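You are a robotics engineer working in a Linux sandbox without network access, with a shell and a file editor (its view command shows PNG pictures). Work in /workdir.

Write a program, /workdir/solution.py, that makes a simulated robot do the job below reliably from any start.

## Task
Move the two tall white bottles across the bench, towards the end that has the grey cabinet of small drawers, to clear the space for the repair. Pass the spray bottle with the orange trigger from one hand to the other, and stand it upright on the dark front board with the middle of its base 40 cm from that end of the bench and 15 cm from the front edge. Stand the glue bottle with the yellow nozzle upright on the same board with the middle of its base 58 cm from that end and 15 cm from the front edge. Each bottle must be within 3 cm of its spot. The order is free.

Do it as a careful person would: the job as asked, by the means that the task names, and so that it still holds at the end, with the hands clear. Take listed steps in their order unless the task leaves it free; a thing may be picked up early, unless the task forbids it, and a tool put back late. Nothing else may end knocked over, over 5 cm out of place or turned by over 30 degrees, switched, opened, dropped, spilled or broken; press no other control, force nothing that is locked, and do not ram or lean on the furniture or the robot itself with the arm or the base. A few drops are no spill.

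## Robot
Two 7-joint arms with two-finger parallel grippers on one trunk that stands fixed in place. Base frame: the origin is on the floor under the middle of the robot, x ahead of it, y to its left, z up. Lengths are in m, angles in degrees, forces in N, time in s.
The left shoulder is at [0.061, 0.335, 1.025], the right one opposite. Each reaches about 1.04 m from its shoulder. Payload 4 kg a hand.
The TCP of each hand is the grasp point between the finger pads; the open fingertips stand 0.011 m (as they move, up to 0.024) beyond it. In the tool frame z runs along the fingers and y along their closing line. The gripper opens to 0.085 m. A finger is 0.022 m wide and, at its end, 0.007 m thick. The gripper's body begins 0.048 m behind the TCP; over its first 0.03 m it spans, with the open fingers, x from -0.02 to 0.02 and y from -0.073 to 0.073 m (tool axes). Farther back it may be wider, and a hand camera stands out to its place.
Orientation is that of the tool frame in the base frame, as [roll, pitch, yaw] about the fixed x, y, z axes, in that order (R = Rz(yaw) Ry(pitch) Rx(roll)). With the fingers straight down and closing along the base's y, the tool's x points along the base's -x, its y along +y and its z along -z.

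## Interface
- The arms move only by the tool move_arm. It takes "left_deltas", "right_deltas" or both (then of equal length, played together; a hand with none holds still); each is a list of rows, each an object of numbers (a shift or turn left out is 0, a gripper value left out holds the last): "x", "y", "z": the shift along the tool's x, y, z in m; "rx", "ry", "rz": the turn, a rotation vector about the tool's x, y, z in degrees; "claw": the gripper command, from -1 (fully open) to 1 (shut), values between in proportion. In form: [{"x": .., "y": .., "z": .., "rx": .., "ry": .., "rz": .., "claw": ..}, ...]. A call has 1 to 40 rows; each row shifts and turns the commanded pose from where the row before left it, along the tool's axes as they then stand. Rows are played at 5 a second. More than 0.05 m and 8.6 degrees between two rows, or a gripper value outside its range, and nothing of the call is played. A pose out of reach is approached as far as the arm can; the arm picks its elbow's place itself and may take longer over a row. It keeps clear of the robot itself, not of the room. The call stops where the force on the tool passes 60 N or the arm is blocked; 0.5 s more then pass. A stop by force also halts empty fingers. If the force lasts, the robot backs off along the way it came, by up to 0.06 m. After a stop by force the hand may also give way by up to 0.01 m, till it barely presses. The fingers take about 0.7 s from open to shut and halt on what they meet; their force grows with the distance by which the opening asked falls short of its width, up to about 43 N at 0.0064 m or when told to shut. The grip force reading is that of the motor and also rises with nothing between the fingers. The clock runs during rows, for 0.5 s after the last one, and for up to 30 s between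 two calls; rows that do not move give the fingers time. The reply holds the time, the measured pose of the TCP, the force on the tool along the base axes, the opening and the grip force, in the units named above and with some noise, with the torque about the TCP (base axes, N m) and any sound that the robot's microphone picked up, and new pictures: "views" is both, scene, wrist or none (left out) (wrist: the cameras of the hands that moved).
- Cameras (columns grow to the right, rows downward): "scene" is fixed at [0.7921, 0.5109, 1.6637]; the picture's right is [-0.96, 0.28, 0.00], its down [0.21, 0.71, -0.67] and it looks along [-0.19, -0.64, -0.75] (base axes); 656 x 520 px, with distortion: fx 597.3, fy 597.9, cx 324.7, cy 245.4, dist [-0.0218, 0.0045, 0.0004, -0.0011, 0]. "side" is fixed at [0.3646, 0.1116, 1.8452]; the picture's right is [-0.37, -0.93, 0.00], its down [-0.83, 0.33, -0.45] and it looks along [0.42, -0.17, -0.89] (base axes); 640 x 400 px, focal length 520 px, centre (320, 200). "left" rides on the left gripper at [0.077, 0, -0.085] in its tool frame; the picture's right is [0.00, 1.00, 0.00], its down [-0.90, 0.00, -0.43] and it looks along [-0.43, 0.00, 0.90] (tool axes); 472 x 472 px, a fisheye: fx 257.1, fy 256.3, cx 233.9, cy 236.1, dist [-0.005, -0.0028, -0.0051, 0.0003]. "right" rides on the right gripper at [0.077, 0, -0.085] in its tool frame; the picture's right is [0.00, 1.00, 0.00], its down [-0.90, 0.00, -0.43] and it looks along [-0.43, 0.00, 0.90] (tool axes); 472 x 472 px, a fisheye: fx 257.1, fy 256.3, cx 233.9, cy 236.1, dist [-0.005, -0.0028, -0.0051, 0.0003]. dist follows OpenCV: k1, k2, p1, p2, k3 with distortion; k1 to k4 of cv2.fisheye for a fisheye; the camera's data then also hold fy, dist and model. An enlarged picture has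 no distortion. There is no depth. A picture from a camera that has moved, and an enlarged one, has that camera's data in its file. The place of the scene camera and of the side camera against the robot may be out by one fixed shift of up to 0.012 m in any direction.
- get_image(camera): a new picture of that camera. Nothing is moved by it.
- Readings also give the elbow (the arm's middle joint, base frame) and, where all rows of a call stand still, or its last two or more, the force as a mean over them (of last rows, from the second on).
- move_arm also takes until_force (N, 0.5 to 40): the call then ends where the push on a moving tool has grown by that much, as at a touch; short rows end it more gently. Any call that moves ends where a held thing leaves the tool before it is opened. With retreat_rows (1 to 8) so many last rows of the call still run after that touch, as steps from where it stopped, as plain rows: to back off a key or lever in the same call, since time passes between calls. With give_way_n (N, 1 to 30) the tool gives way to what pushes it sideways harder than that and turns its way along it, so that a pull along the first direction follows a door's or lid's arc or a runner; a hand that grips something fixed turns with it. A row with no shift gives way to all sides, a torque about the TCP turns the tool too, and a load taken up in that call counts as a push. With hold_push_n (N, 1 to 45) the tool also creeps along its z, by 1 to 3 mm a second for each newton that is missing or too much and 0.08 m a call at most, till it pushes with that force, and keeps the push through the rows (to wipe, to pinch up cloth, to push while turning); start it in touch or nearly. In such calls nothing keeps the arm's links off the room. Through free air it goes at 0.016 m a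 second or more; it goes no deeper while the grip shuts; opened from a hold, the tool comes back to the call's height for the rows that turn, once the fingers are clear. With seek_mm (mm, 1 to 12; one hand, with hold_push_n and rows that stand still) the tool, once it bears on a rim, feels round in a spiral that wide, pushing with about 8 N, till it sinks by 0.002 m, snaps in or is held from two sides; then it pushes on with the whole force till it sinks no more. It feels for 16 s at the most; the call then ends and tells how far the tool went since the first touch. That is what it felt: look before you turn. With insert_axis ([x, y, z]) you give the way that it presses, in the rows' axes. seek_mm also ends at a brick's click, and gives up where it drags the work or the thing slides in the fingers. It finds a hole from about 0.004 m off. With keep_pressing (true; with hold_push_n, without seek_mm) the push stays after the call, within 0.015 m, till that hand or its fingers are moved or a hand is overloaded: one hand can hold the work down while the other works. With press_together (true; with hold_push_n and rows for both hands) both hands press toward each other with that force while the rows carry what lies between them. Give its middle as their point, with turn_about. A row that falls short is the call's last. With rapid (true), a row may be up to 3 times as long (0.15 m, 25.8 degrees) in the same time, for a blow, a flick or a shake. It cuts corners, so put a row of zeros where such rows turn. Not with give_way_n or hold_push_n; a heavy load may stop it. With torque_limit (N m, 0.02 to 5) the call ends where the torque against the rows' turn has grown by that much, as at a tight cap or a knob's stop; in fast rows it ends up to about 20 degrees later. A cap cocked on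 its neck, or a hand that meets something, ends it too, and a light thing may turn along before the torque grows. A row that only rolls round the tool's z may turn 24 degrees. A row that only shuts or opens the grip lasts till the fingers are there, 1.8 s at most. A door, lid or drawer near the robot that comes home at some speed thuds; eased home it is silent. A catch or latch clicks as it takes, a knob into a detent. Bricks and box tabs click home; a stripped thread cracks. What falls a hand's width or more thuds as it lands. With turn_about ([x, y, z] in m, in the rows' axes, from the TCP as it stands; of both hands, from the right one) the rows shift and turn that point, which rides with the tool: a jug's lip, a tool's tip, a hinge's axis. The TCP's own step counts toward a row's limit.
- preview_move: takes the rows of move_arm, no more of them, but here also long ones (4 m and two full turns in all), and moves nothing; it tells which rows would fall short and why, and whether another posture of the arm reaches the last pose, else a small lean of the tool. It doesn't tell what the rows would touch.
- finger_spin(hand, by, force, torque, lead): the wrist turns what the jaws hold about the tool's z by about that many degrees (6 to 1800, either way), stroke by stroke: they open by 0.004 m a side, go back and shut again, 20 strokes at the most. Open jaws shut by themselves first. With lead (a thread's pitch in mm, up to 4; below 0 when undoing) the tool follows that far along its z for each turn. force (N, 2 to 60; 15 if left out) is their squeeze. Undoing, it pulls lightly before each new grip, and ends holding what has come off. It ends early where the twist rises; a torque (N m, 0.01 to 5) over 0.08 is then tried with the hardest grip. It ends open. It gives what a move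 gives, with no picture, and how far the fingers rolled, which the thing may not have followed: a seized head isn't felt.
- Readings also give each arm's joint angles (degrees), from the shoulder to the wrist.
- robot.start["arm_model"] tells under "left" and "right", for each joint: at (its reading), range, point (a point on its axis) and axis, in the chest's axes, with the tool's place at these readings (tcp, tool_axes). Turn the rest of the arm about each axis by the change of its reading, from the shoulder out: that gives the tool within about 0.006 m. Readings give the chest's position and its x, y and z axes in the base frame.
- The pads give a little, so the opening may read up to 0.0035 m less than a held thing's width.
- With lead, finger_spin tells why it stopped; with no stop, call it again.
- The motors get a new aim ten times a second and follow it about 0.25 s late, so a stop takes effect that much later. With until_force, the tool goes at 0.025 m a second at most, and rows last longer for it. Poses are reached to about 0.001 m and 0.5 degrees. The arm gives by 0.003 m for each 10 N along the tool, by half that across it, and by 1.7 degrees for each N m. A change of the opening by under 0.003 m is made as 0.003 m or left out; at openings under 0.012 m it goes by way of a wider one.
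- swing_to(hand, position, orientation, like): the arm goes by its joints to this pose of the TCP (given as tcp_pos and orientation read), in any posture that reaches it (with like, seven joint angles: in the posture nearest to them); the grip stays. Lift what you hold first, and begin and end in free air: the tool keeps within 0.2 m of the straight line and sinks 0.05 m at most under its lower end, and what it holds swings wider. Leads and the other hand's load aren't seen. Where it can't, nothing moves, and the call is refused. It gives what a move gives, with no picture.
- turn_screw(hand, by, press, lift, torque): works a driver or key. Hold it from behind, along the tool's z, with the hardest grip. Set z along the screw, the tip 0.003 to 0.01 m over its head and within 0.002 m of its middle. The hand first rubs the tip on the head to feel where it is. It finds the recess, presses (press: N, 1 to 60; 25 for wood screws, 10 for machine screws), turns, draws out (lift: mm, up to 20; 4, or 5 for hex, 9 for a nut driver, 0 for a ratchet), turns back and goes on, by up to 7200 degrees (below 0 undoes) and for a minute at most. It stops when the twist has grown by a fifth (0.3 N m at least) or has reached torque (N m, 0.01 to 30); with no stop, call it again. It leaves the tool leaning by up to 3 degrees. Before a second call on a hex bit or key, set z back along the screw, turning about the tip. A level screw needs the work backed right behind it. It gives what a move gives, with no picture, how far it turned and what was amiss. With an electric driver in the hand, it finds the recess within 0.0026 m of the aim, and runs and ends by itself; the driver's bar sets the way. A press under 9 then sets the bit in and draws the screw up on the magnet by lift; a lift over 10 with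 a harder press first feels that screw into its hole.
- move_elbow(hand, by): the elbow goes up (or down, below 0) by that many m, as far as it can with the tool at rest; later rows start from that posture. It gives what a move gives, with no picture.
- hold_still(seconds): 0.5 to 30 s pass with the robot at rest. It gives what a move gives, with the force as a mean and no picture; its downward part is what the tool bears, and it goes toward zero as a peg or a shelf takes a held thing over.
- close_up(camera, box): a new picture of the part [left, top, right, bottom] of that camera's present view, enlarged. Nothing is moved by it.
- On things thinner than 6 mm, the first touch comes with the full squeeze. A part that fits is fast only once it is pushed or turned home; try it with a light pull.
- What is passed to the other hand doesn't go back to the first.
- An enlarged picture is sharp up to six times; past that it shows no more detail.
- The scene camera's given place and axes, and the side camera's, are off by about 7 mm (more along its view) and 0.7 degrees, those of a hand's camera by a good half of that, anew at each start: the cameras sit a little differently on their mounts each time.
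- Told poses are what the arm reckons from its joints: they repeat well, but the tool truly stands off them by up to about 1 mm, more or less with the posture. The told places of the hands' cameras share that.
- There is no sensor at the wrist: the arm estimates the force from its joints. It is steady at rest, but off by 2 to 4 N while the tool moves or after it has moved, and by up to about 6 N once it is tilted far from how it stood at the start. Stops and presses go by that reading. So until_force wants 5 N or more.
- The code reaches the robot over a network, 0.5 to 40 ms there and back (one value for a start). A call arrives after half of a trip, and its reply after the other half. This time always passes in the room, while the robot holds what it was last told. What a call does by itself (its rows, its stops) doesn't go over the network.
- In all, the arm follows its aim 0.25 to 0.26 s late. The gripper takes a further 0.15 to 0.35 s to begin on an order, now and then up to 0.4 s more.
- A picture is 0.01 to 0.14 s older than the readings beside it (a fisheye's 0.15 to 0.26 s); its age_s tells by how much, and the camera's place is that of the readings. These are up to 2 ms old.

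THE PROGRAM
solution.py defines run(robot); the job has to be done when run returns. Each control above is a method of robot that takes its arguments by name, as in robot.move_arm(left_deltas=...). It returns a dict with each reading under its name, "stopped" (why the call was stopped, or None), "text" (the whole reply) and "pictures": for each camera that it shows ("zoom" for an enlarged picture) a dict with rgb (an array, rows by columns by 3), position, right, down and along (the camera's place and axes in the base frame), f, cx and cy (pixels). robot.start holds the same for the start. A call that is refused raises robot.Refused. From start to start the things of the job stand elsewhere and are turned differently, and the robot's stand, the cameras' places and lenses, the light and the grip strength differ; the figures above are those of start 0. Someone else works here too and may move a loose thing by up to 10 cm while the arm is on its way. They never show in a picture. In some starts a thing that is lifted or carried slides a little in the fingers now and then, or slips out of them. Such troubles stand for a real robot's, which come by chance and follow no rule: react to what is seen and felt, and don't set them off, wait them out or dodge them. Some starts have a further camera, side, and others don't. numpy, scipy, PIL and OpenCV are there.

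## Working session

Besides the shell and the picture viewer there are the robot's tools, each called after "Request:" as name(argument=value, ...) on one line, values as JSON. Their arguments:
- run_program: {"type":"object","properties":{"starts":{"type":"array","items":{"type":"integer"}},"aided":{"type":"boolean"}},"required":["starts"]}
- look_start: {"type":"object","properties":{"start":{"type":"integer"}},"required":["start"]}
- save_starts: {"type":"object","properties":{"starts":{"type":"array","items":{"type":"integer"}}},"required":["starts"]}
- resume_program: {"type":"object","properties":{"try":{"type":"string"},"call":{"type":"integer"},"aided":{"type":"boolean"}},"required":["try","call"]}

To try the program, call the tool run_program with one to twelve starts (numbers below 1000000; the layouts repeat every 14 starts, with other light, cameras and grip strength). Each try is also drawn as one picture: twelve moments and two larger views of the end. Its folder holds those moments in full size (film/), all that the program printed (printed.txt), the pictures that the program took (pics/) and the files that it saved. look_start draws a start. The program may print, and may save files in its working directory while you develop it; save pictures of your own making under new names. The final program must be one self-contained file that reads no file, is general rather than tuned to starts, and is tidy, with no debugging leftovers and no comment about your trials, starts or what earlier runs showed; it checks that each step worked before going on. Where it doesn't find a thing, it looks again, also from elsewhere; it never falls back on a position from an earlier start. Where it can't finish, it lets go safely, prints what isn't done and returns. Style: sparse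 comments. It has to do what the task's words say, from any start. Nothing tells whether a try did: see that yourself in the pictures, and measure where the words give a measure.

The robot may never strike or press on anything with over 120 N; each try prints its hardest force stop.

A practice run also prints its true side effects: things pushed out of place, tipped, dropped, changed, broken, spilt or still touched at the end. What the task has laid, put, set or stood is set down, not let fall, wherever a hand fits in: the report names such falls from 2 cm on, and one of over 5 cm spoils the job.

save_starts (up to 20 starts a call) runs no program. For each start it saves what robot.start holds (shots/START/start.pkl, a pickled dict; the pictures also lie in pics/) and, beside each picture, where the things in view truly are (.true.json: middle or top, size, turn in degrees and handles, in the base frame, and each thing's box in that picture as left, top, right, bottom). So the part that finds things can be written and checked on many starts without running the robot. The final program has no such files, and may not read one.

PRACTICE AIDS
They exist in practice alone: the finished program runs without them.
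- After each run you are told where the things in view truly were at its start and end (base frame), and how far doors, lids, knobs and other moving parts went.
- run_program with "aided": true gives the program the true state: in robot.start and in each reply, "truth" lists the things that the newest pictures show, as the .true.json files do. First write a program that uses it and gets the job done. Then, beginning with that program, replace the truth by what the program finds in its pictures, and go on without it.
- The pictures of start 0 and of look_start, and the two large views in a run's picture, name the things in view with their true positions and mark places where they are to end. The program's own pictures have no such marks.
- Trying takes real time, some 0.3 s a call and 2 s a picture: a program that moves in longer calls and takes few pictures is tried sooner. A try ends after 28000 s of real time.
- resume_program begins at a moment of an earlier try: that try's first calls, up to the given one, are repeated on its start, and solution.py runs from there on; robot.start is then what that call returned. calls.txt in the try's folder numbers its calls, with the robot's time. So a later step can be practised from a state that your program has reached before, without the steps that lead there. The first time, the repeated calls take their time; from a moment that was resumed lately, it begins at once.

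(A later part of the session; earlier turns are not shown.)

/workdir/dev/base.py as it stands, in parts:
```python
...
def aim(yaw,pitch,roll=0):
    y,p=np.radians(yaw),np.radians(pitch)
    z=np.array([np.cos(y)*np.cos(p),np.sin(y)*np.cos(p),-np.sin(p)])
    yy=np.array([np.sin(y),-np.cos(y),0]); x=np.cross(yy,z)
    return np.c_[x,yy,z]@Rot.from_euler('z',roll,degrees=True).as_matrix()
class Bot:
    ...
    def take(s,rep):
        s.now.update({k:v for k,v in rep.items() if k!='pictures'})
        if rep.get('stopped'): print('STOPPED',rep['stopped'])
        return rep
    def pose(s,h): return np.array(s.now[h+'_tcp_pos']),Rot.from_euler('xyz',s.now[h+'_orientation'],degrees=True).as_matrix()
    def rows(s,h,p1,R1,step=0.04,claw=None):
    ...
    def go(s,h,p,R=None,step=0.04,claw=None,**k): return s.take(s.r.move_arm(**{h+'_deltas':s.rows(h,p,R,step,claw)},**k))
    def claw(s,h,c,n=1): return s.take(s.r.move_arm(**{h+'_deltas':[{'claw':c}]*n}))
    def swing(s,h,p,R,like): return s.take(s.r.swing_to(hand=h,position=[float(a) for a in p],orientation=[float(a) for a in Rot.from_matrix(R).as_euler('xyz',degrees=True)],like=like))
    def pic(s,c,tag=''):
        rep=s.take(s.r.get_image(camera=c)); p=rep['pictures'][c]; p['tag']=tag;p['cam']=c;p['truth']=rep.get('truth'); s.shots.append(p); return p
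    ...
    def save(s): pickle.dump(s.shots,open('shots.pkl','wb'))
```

View /workdir/pics/a.png

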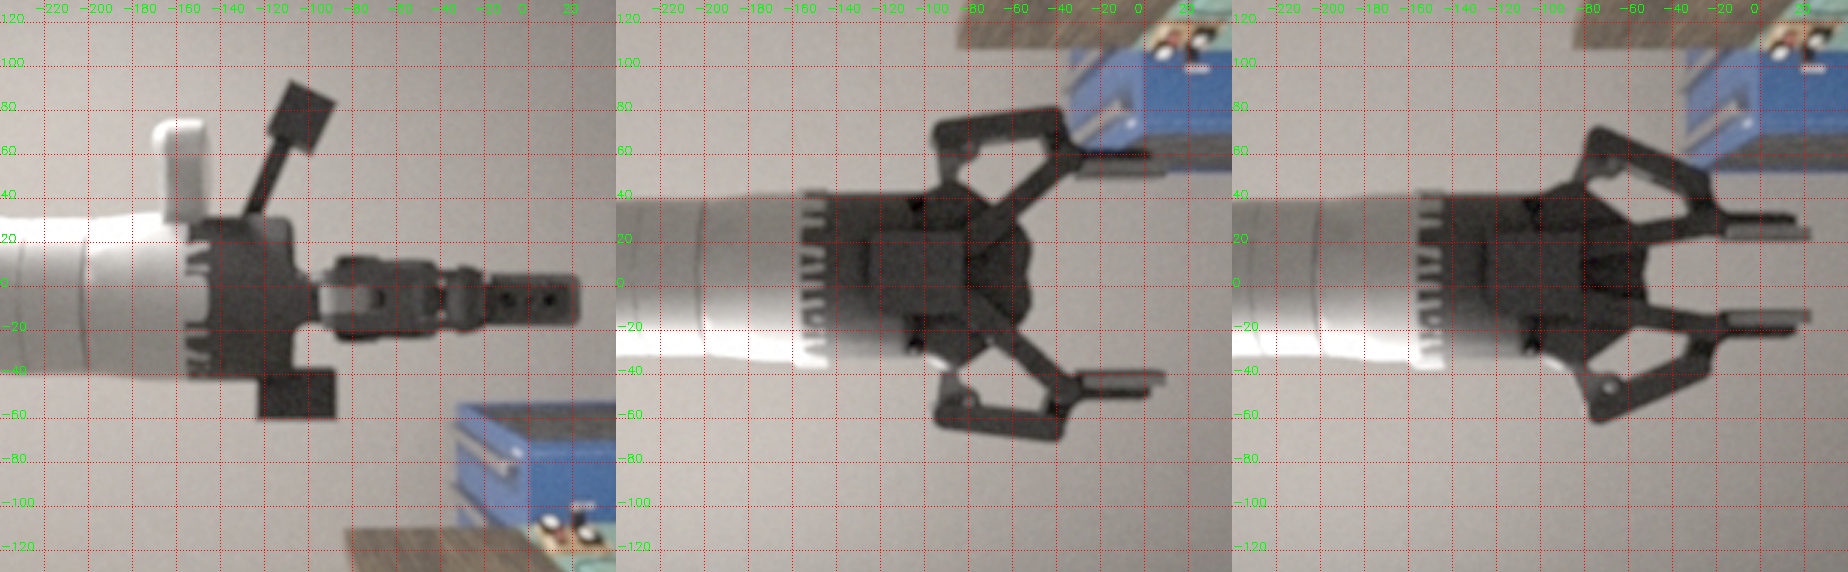

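```bash
cd /workdir; cat >> dev/base.py <<'EOF'
def hd(a): return np.array([np.cos(np.radians(a)),np.sin(np.radians(a)),0])
UP=np.array([0,0,1.])
SP,GL='spray bottle','glue bottle'
class Bot(Bot):
    K={}
    def T(b,n):
        for t in b.now.get('truth',[]): b.K[t['name']]=t
        return b.K[n]
    def foot(b,n): return np.r_[b.T(n)['centre'][:2],b.T(n)['foot_top_z'][0]]
    def log(b,h,tag,n):
        t=b.T(n); p,R=b.pose(h); N=b.now
        print(tag,N['t'],h,p,N[h+'_contact_force'],N[h+'_finger_gap'],N[h+'_gripper_force'],np.round(N[h+'_joint angles']).astype(int),'|',t['centre'],t['yaw'],t['tilt'],t['foot_top_z'][0],'rel',(R.T@(t['centre']-p)).round(3))
EOF
cat dev/cam.py dev/base.py > solution.py; cat >> solution.py <<'EOF'
def run(robot):
    b=Bot(robot)
    R=aim(25,25);P=np.array([0.74,0.1,0.945])-R[:,2]*0.003
    b.log('right','s',GL)
    for r in b.rows('right',P,R,0.025):
        rep=b.take(robot.move_arm(right_deltas=[r])); b.log('right','s',GL)
        print([ (k,v) for k,v in rep.items() if not k.startswith(('left','right','chest','t','pic'))])
EOF
```

```text
(no output)
```

Request:
resume_program(try="runs/004_start3", call=55, aided=true)

```text
start 3: the program ran to its end; ended at 77 s after 8 calls; force stops 0; side effects: glue bottle is still touched; picture: runs/007_start3/film.png
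truly, at the start (base frame, m): spray bottle middle [0.726, -0.196, 0.985], turned -90.0 degrees; bench front board top [0.73, -0.34, 0.85], turned -90.0 degrees; glue bottle middle [0.76, -0.086, 0.937], turned 148.0 degrees; spray bottle trigger middle [0.726, -0.159, 1.075], turned to -0.0 degrees (shut 0.0, open 20.0)
truly, at the end (base frame, m): spray bottle middle [0.75, 0.274, 0.985], turned -31.0 degrees; bench front board top [0.73, -0.34, 0.85], turned -90.0 degrees; glue bottle middle [0.74, 0.091, 0.959], turned 120.0 degrees; spray bottle trigger middle [0.719, 0.292, 1.075], turned to -0.0 degrees (shut 0.0, open 20.0); transmitter back cover middle [0.928, 0.011, 0.862], turned 94.0 degrees; insulating tape middle [0.92, 0.23, 0.859], turned -90.0 degrees; pliers middle [0.932, 0.352, 0.858], turned 10.0 degrees; art brush middle [0.97, 0.3, 0.855], turned 2.0 degrees; glass dish middle [1.04, 0.22, 0.868], turned -90.0 degrees; corroded battery plug middle [0.957, -0.25, 0.887], turned 63.0 degrees; corroded charge port middle [1.002, -0.239, 0.887], turned -110.0 degrees; flat screwdriver middle [0.97, 0.45, 0.865], turned -5.0 degrees; old battery lead middle [0.975, -0.274, 0.89]; work lamp middle [1.157, -0.044, 1.124], turned -90.0 degrees
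truly, parts that move: spray bottle trigger turns from 0 (shut) to 20 (open) degrees: -0 at the start, -0 to -0 on the way, -0 at the end; left stick yoke turns from -28 (shut) to 28 (open) degrees: 0.4 at the start, 0.4 to 0.4 on the way, 0.4 at the end; right stick yoke turns from -28 (shut) to 28 (open) degrees: 0.4 at the start, 0.4 to 0.4 on the way, 0.4 at the end; right control stick turns from 0 (shut) to 28 (open) degrees: 0 at the start, 0 to 0 on the way, 0 at the end
s 70.2 right [ 0.7587 -0.0879  0.9457] [-0.1, 1.1, 0.5] 0.0627 27.5 [147 -69 114  85  -3  14  74] | [0.76, -0.084, 0.961] 149.0 1 0.873 rel [ 0.016 -0.001 -0.003]
s 71.1 right [ 0.7559 -0.0644  0.9447] [-0.8, -0.3, 0.1] 0.0627 27.3 [150 -67 116  89  -4   6  71] | [0.757, -0.061, 0.96] 145.0 1 0.872 rel [ 0.015 -0.001 -0.003]
[('stopped', None)]
s 71.9 right [ 0.7529 -0.0418  0.9454] [-1.2, 1.0, 0.4] 0.0627 27.9 [153 -65 118  93  -6  -3  68] | [0.754, -0.038, 0.961] 141.0 0 0.873 rel [ 0.016 -0.002 -0.003]
[('stopped', None)]
s 72.8 right [ 0.7502 -0.0186  0.9446] [-1.4, -0.6, 0.9] 0.0627 27.6 [158 -62 121  95 -10 -11  66] | [0.751, -0.016, 0.96] 137.0 1 0.872 rel [ 0.015 -0.001 -0.004]
[('stopped', None)]
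s 73.6 right [0.7478 0.0048 0.9452] [-0.7, 0.6, -0.3] 0.0627 26.9 [163 -61 122  96 -16 -18  66] | [0.749, 0.008, 0.958] 135.0 0 0.87 rel [ 0.013 -0.002 -0.003]
[('stopped', None)]
s 74.5 right [0.745  0.0284 0.9456] [-1.1, -0.8, -0.3] 0.0627 27.3 [168 -59 125  97 -21 -25  64] | [0.747, 0.031, 0.958] 131.0 0 0.871 rel [ 0.013 -0.001 -0.002]
[('stopped', None)]
s 75.3 right [0.7418 0.0518 0.9453] [-1.0, -1.0, 0.0] 0.0627 27.0 [175 -58 128  96 -26 -31  63] | [0.744, 0.054, 0.958] 127.0 0 0.87 rel [ 0.013 -0.001 -0.003]
[('stopped', None)]
s 76.3 right [0.739  0.0754 0.9457] [-0.6, -0.1, 1.3] 0.0627 27.8 [175 -66 115  94 -36 -45  80] | [0.741, 0.078, 0.959] 123.0 0 0.871 rel [ 0.013 -0.001 -0.003]
[('stopped', None)]
s 77.2 right [0.7375 0.0886 0.946 ] [-0.1, -0.4, -0.3] 0.0627 26.9 [176 -78  98  93 -36 -59  95] | [0.74, 0.091, 0.959] 120.0 0 0.871 rel [ 0.013 -0.001 -0.003]
[('stopped', None)]
```

```bash
cd /workdir; cat dev/cam.py dev/base.py > solution.py; cat >> solution.py <<'EOF'
def run(robot):
    b=Bot(robot)
    b.swing('right',[0.56,-0.48,1.19],aim(35,20),[-60,45,-55,110,0,25,50]); b.log('right','ready',SP)
    R=aim(62,1)
    b.go('right',b.foot(SP)+UP*0.19-R[:,2]*0.12,R)
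    for h in (0.17,0.18,0.185,0.19,0.194,0.198,0.204,0.21,0.216):
        b.go('right',b.foot(SP)+UP*h-R[:,2]*0.003,R,step=0.02)
        b.claw('right',1); b.log('right','h%.3f'%h,SP); b.claw('right',-0.8)
    p,R=b.pose('right'); b.go('right',p-R[:,2]*0.12,R)
    b.go('right',[0.52,-0.4,1.22],aim(35,20)); b.log('right','ready',SP)
    b.swing('left',[0.56,0.25,1.19],aim(-35,20),[-45,40,-45,110,110,-40,-60]); b.log('left','ready',SP)
    R=aim(-40,1)
    b.go('left',b.foot(GL)+UP*0.14-R[:,2]*0.12,R)
    for h in (0.165,0.15,0.14,0.135,0.13,0.125,0.12,0.11,0.10,0.09):
        b.go('left',b.foot(GL)+UP*h-R[:,2]*0.003,R,step=0.02)
        b.claw('left',1); b.log('left','h%.3f'%h,GL); b.claw('left',-1)
EOF
```

```text
(no output)
```

Request:
run_program(starts=[6], aided=true)

```text
start 6: the program ran to its end; ended at 110 s after 63 calls; force stops 0; side effects: sprayer tipped; picture: runs/008_start6/film.png
truly, at the start (base frame, m): spray bottle middle [0.712, -0.397, 0.985], turned -90.0 degrees; bench front board top [0.68, -0.34, 0.85], turned -90.0 degrees; glue bottle middle [0.708, -0.124, 0.937], turned 50.0 degrees
truly, at the end (base frame, m): spray bottle middle [0.533, -0.42, 0.877], turned -81.0 degrees; bench front board top [0.68, -0.34, 0.85], turned -90.0 degrees; glue bottle middle [0.709, -0.127, 0.937], turned 48.0 degrees; transmitter back cover middle [0.878, 0.011, 0.862], turned 94.0 degrees; corroded battery plug middle [0.907, -0.25, 0.887], turned 63.0 degrees; old battery lead middle [0.925, -0.274, 0.89]; corroded charge port middle [0.952, -0.239, 0.887], turned -110.0 degrees; old board plug middle [0.939, -0.28, 0.887], turned -110.0 degrees; right stick yoke middle [0.992, -0.286, 0.894], turned to 0.4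 degrees (shut -28.0, open 28.0); radio transmitter middle [0.988, -0.341, 0.904], turned -110.0 degrees; right control stick middle [1.001, -0.289, 0.863], turned to 0.0 degrees (shut 0.0, open 28.0); spray bottle trigger middle [0.437, -0.398, 0.875], turned to -0.0 degrees (shut 0.0, open 20.0); left stick yoke middle [0.954, -0.391, 0.894], turned to 0.4 degrees (shut -28.0, open 28.0); left control stick middle [0.962, -0.394, 0.863], turned to 0.0 degrees (shut 0.0, open 28.0); red toggle switch middle [1.059, -0.282, 0.935], turned to 14.0 degrees (shut -14.0, open 14.0); insulating tape middle [0.87, 0.23, 0.859], turned -90.0 degrees
truly, parts that move: spray bottle trigger turns from 0 (shut) to 20 (open) degrees: -0 at the start, -0 to -0 on the way, -0 at the end; left stick yoke turns from -28 (shut) to 28 (open) degrees: 0.4 at the start, 0.4 to 0.4 on the way, 0.4 at the end; left control stick turns from 0 (shut) to 28 (open) degrees: 0 at the start, 0 to 0 on the way, 0 at the end; right stick yoke turns from -28 (shut) to 28 (open) degrees: 0.4 at the start, 0.4 to 0.4 on the way, 0.4 at the end; right control stick turns from 0 (shut) to 28 (open) degrees: 0 at the start, 0 to 0 on the way, 0 at the end; red toggle switch turns from -14 (shut) to 14 (open) degrees: 14 at the start, 14 to 14 on the way, 14 at the end
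204 38.8 right [ 0.7101 -0.4001  1.0532] [4.9, 0.6, -1.4] 0.032 29.2 [-61  86 -87  67  -4  57  91] | [0.711, -0.396, 0.985] -90.0 0 0.85 rel [-0.068 -0.001  0.005]
h0.210 42.4 right [ 0.7113 -0.3996  1.0601] [4.2, 0.2, 1.6] 0.032 28.8 [-61  85 -87  67  -5  56  90] | [0.712, -0.397, 0.985] -90.0 0 0.85 rel [-0.075 -0.     0.004]
h0.216 47.3 right [ 0.7109 -0.3994  1.0652] [2.9, 0.5, -1.5] 0.0375 23.8 [-61  85 -87  66  -5  57  90] | [0.711, -0.395, 0.986] -99.0 2 0.849 rel [-0.079 -0.002  0.005]
ready 53.0 right [ 0.5207 -0.4006  1.219 ] [2.5, 1.6, -0.4] 0.0767 0.0 [-106   43 -104  106  -15   34   63] | [0.533, -0.42, 0.877] -81.0 91 0.845 rel [-0.321  0.023  0.117]
ready 64.6 left [0.5598 0.2502 1.19  ] [1.4, -2.7, 0.7] 0.0853 0.1 [-72   2 -54 117  94 -48 -69] | [0.533, -0.42, 0.877] -81.0 91 0.845 rel [-0.169  0.564  0.449]
h0.165 72.2 left [ 0.7049 -0.1226  1.0164] [1.3, -1.8, 3.5] 0.014 29.1 [ 14  55 -28  99   9 -56  18] | [0.708, -0.125, 0.938] 50.0 0 0.85 rel [-0.078 -0.     0.005]
h0.150 76.1 left [ 0.7057 -0.1222  0.9999] [1.0, -3.6, 1.3] 0.0288 28.9 [ 14  57 -28  99  10 -58  18] | [0.708, -0.124, 0.938] 50.0 0 0.85 rel [-0.062 -0.     0.004]
h0.140 80.5 left [ 0.7059 -0.1218  0.99  ] [0.7, -3.7, 0.8] 0.0293 28.7 [ 14  58 -28  99  11 -59  18] | [0.708, -0.124, 0.938] 50.0 0 0.85 rel [-0.052  0.     0.004]
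h0.135 84.4 left [ 0.7055 -0.1218  0.986 ] [1.9, -2.7, 0.8] 0.0293 28.7 [ 14  58 -27  99  10 -59  18] | [0.708, -0.124, 0.938] 50.0 0 0.85 rel [-0.048  0.     0.004]
h0.130 88.2 left [ 0.7063 -0.1227  0.9855] [0.6, -2.9, 4.4] 0.0293 29.1 [ 15  59 -27  98  11 -60  18] | [0.708, -0.124, 0.937] 50.0 0 0.85 rel [-0.048 -0.     0.003]
h0.125 92.6 left [ 0.7056 -0.1215  0.9755] [-0.8, -2.3, 6.9] 0.0405 26.6 [ 14  60 -27  99  12 -60  18] | [0.708, -0.124, 0.938] 50.0 0 0.85 rel [-0.037  0.     0.004]
h0.120 97.7 left [ 0.7055 -0.1224  0.9667] [2.1, -3.4, 6.4] 0.0508 26.5 [ 15  60 -27  98  11 -61  18] | [0.708, -0.125, 0.937] 49.0 0 0.85 rel [-0.03   0.     0.004]
h0.110 102.0 left [ 0.705  -0.1221  0.9542] [0.6, -2.8, 0.7] 0.0628 28.6 [ 15  62 -27  98  12 -61  18] | [0.708, -0.126, 0.938] 49.0 0 0.85 rel [-0.016  0.001  0.005]
h0.100 105.7 left [ 0.7057 -0.1241  0.9502] [0.7, -1.7, 1.3] 0.0625 28.8 [ 16  63 -26  98  11 -63  18] | [0.708, -0.127, 0.938] 48.0 0 0.85 rel [-0.012  0.001  0.004]
h0.090 109.3 left [ 0.7056 -0.1238  0.94  ] [-0.2, -2.2, 3.0] 0.0628 28.1 [ 15  64 -26  97  13 -64  18] | [0.708, -0.126, 0.938] 48.0 0 0.85 rel [-0.002  0.     0.003]
```

```bash
cd /workdir; head -8 runs/008_start6/printed.txt; ls runs/008_start6/film
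```

```text
ready 10.7 right [ 0.5596 -0.4797  1.19  ] [3.2, 0.7, -0.2] 0.0853 0.0 [-97  50 -93  96 -10  40  67] | [0.712, -0.397, 0.985] -90.0 0 0.85 rel [-0.133  0.02   0.232]
h0.170 16.6 right [ 0.7104 -0.3999  1.0212] [4.3, 1.5, 0.5] 0.0395 28.4 [-62  89 -86  68  -3  56  93] | [0.711, -0.396, 0.985] -90.0 0 0.85 rel [-0.036 -0.001  0.004]
h0.180 20.0 right [ 0.7109 -0.4     1.0299] [4.6, 2.3, -0.5] 0.0345 28.8 [-61  88 -86  68  -4  56  93] | [0.712, -0.397, 0.985] -90.0 0 0.85 rel [-0.045 -0.     0.004]
h0.185 23.7 right [ 0.7108 -0.4001  1.0351] [4.8, 0.3, -1.3] 0.0312 28.6 [-61  88 -86  67  -4  56  92] | [0.712, -0.397, 0.985] -90.0 0 0.85 rel [-0.05  -0.     0.004]
h0.190 27.6 right [ 0.7107 -0.4001  1.0407] [4.1, 1.7, 0.4] 0.03 28.5 [-61  87 -87  67  -4  56  92] | [0.712, -0.397, 0.985] -90.0 0 0.85 rel [-0.056 -0.     0.004]
h0.194 31.2 right [ 0.7106 -0.3999  1.0436] [4.4, 0.3, 0.5] 0.0295 29.7 [-61  87 -87  67  -4  56  91] | [0.711, -0.396, 0.985] -90.0 0 0.85 rel [-0.059 -0.001  0.004]
h0.198 34.9 right [ 0.7093 -0.4     1.0481] [3.8, 1.4, 0.2] 0.032 28.8 [-61  87 -87  67  -4  56  91] | [0.711, -0.396, 0.985] -90.0 0 0.85 rel [-0.063 -0.     0.005]
h0.204 38.8 right [ 0.7101 -0.4001  1.0532] [4.9, 0.6, -1.4] 0.032 29.2 [-61  86 -87  67  -4  57  91] | [0.711, -0.396, 0.985] -90.0 0 0.85 rel [-0.068 -0.001  0.005]
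00_0s.png
01_17s.png
02_22s.png
03_33s.png
04_39s.png
05_49s.png
06_65s.png
07_76s.png
08_82s.png
09_95s.png
10_100s.png
11_110s.png
```

View /workdir/runs/008_start6/film.png

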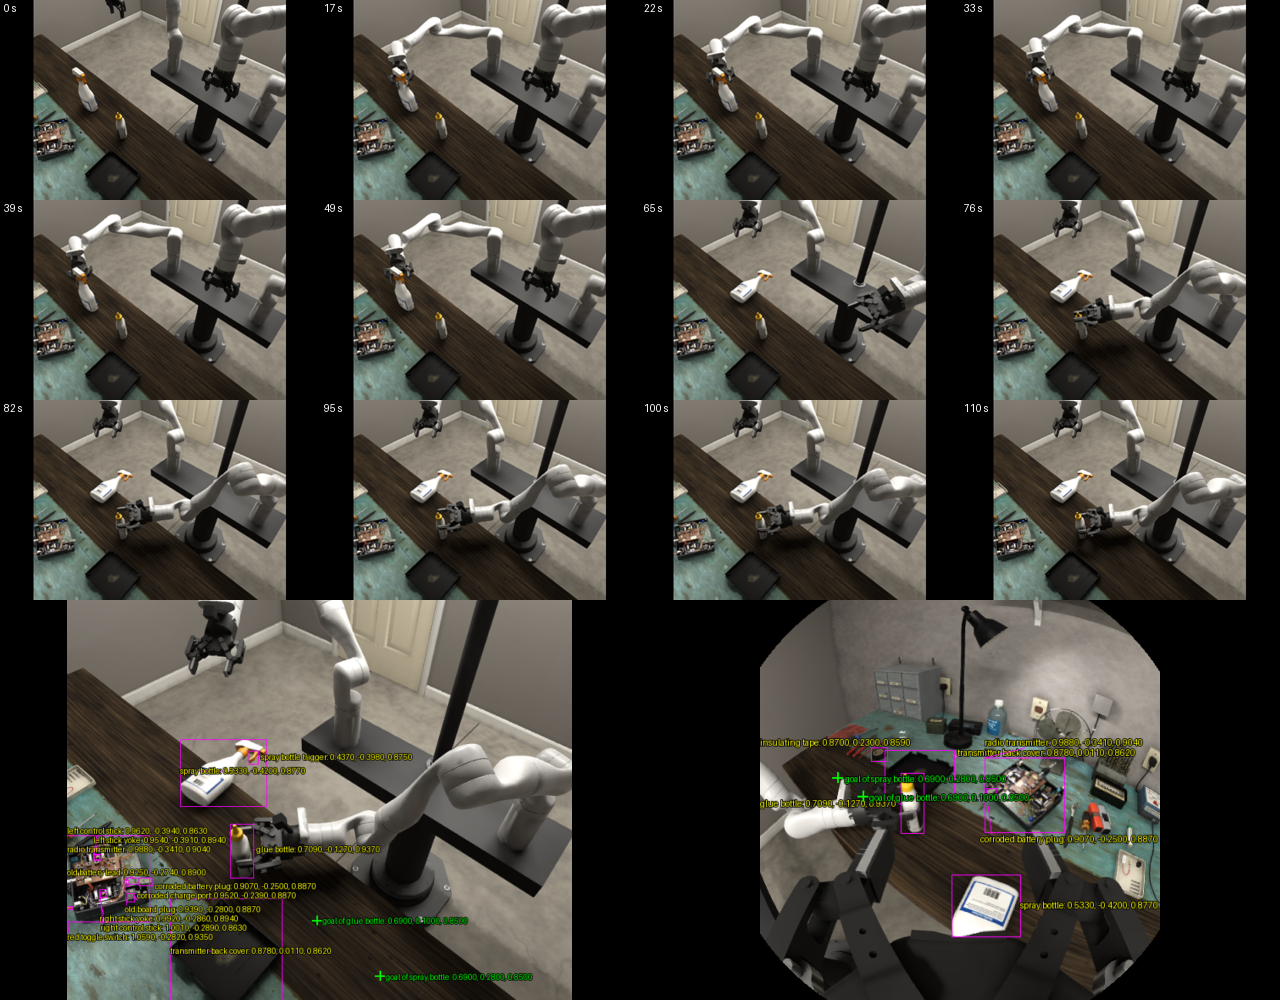

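```bash
cd /workdir; cat >> dev/base.py <<'EOF'
class Bot(Bot):
    def smooth(s,h,p1,R1,speed=0.08,**k):
        p,R=s.pose(h); p1=np.array(p1,float)
        rv=Rot.from_matrix(R.T@R1).as_rotvec(degrees=True)
        n=int(min(40,max(2,np.ceil(1.57*np.linalg.norm(p1-p)/(speed*0.2)),np.ceil(1.57*np.linalg.norm(rv)/5))))
        f=np.diff((1-np.cos(np.linspace(0,np.pi,n+1)))/2); out=[]
        for a in f:
            out.append(dict(zip(('x','y','z','rx','ry','rz'),map(float,[*(R.T@(p1-p)*a),*(rv*a)])))); R=R@Rot.from_rotvec(rv*a,degrees=True).as_matrix()
        rep=s.take(s.r.move_arm(**{h+'_deltas':out},**k))
        x=[(k,v) for k,v in rep.items() if not k.startswith(('left','right','chest','pic')) and k not in ('t','text','truth','stopped')]
        if x: print('EXTRA',x)
        return rep
EOF
cat dev/cam.py dev/base.py > solution.py; cat >> solution.py <<'EOF'
def run(robot):
    b=Bot(robot); T,foot,log=b.T,b.foot,b.log
    top=T('bench front board')['top']; x0,y0=top[0]-0.14,top[1]+1.02
    def both(tag): print('   both',tag,foot(SP),T(SP)['yaw'],foot(GL),T(GL)['yaw'])
    try:
        both('start')
        b.swing('right',[0.56,-0.48,1.2],aim(30,20),[-60,45,-55,110,0,25,50]); log('right','ready',SP)
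        b.swing('left',[0.6,0.55,1.2],aim(0,70),[-30,20,0,60,0,80,20]); log('left','look',SP)
        b.pic('left','corner0');b.pic('right','survey'); both('survey')
        b.go('left',[0.58,0.4,1.15],aim(-45,20)); log('left','watch',SP); b.pic('left','survey')
        yaw=50; R=aim(yaw,3)
        for d in (0.16,0.08,0.002):
            P=foot(SP)+UP*0.194-R[:,2]*d
            b.smooth('right',P,R,0.2); log('right','app',SP); b.pic('right','spray%d'%(d*100)); both('app')
        b.claw('right',1); log('right','closed',SP)
        b.smooth('right',P+UP*0.025,R,0.05); log('right','lift',SP); b.pic('right','held')
        G=foot(GL); lane=min(P[0],G[0]-0.09)
        z=P[2]+0.025
        b.smooth('right',[lane,P[1]-0.02,z],R); log('right','lane',SP)
        b.smooth('right',[lane,G[1]+0.13,z],R); log('right','lane2',SP)
        H=np.array([x0+0.13,max(G[1]+0.18,0.1),z])
        b.smooth('right',H,aim(72,3)); log('right','meet',SP); b.pic('left','meet'); b.pic('right','meet');b.pic('scene','meet')
        if T(SP)['tilt']>20 or np.linalg.norm(foot(SP)[:2]-H[:2])>0.05: print('LOST'); return
        ly=T(SP)['yaw']; RL=aim(ly,15)
        for d in (0.14,0.07,0.0):
            P=foot(SP)+UP*0.08-hd(ly)*0.016-RL[:,2]*d
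            b.smooth('left',P,RL,0.2); log('left','app',SP)
            if d: b.pic('left','take%d'%(d*100))
        b.claw('left',1); log('left','closed',SP); log('right','closed',SP)
        b.claw('right',-1); log('left','alone',SP)
        p,R=b.pose('right'); b.smooth('right',p-UP*0.005,R); b.smooth('right',p-UP*0.005-R[:,2]*0.12,R); log('right','back',SP); b.pic('right','passed'); b.pic('left','passed')
        goal=np.array([x0+0.15,y0-0.4,0.85]); ly=-55; RL=aim(ly,15)
        P=goal+UP*0.08-hd(ly)*0.016
        b.smooth('left',P+UP*0.025,RL); log('left','over',SP); b.pic('right','over')
        b.go('left',P-UP*0.004,RL,step=0.004,until_force=10); log('left','down',SP)
        b.claw('left',-1); log('left','open',SP)
        b.smooth('left',P-RL[:,2]*0.12,RL); log('left','back',SP); b.pic('left','placed')
        b.smooth('left',[0.58,0.4,1.15],aim(-45,20),0.2); log('left','watch',SP)
        p,R=b.pose('right'); b.smooth('right',p+UP*0.1,R,0.2)
        b.smooth('right',[0.58,-0.35,1.15],aim(25,20),0.2); log('right','watch',GL); b.pic('right','survey');b.pic('left','survey'); both('survey')
        yaw=(T(GL)['yaw']+90)%180-90
        h='right' if yaw>-10 else 'left'; yaw=np.clip(yaw,-60,65); R=aim(yaw,20)
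        for d in (0.15,0.08,0.0):
            P=foot(GL)+UP*0.07-R[:,2]*(d+0.003)
            b.smooth(h,P,R,0.2); log(h,'app',GL); b.pic(h,'glue%d'%(d*100)); both('app')
        b.claw(h,1); log(h,'closed',GL)
        b.smooth(h,P+UP*0.025,R,0.05); log(h,'lift',GL); b.pic(h,'gheld')
        R=aim(35 if h=='right' else -30,20);P=np.array([x0+0.15,y0-0.58,0.92])-R[:,2]*0.003
        b.smooth(h,P+UP*0.025,R); log(h,'over',GL); b.pic(h,'gheld')
        b.go(h,P-UP*0.004,R,step=0.004,until_force=8); log(h,'down',GL)
        b.claw(h,-1); log(h,'open',GL)
        b.smooth(h,P-R[:,2]*0.12,R); log(h,'back',GL); b.pic(h,'gplaced'); both('end'); print('goals',goal,y0-0.58)
    finally: b.save()
import io,contextlib,traceback
_run=run
def run(robot):
    with open('log.txt','w') as f, contextlib.redirect_stdout(f):
        try: _run(robot)
        except Exception: traceback.print_exc(file=f)
EOF
cp solution.py dev/aided2.py
```

```text
(no output)
```

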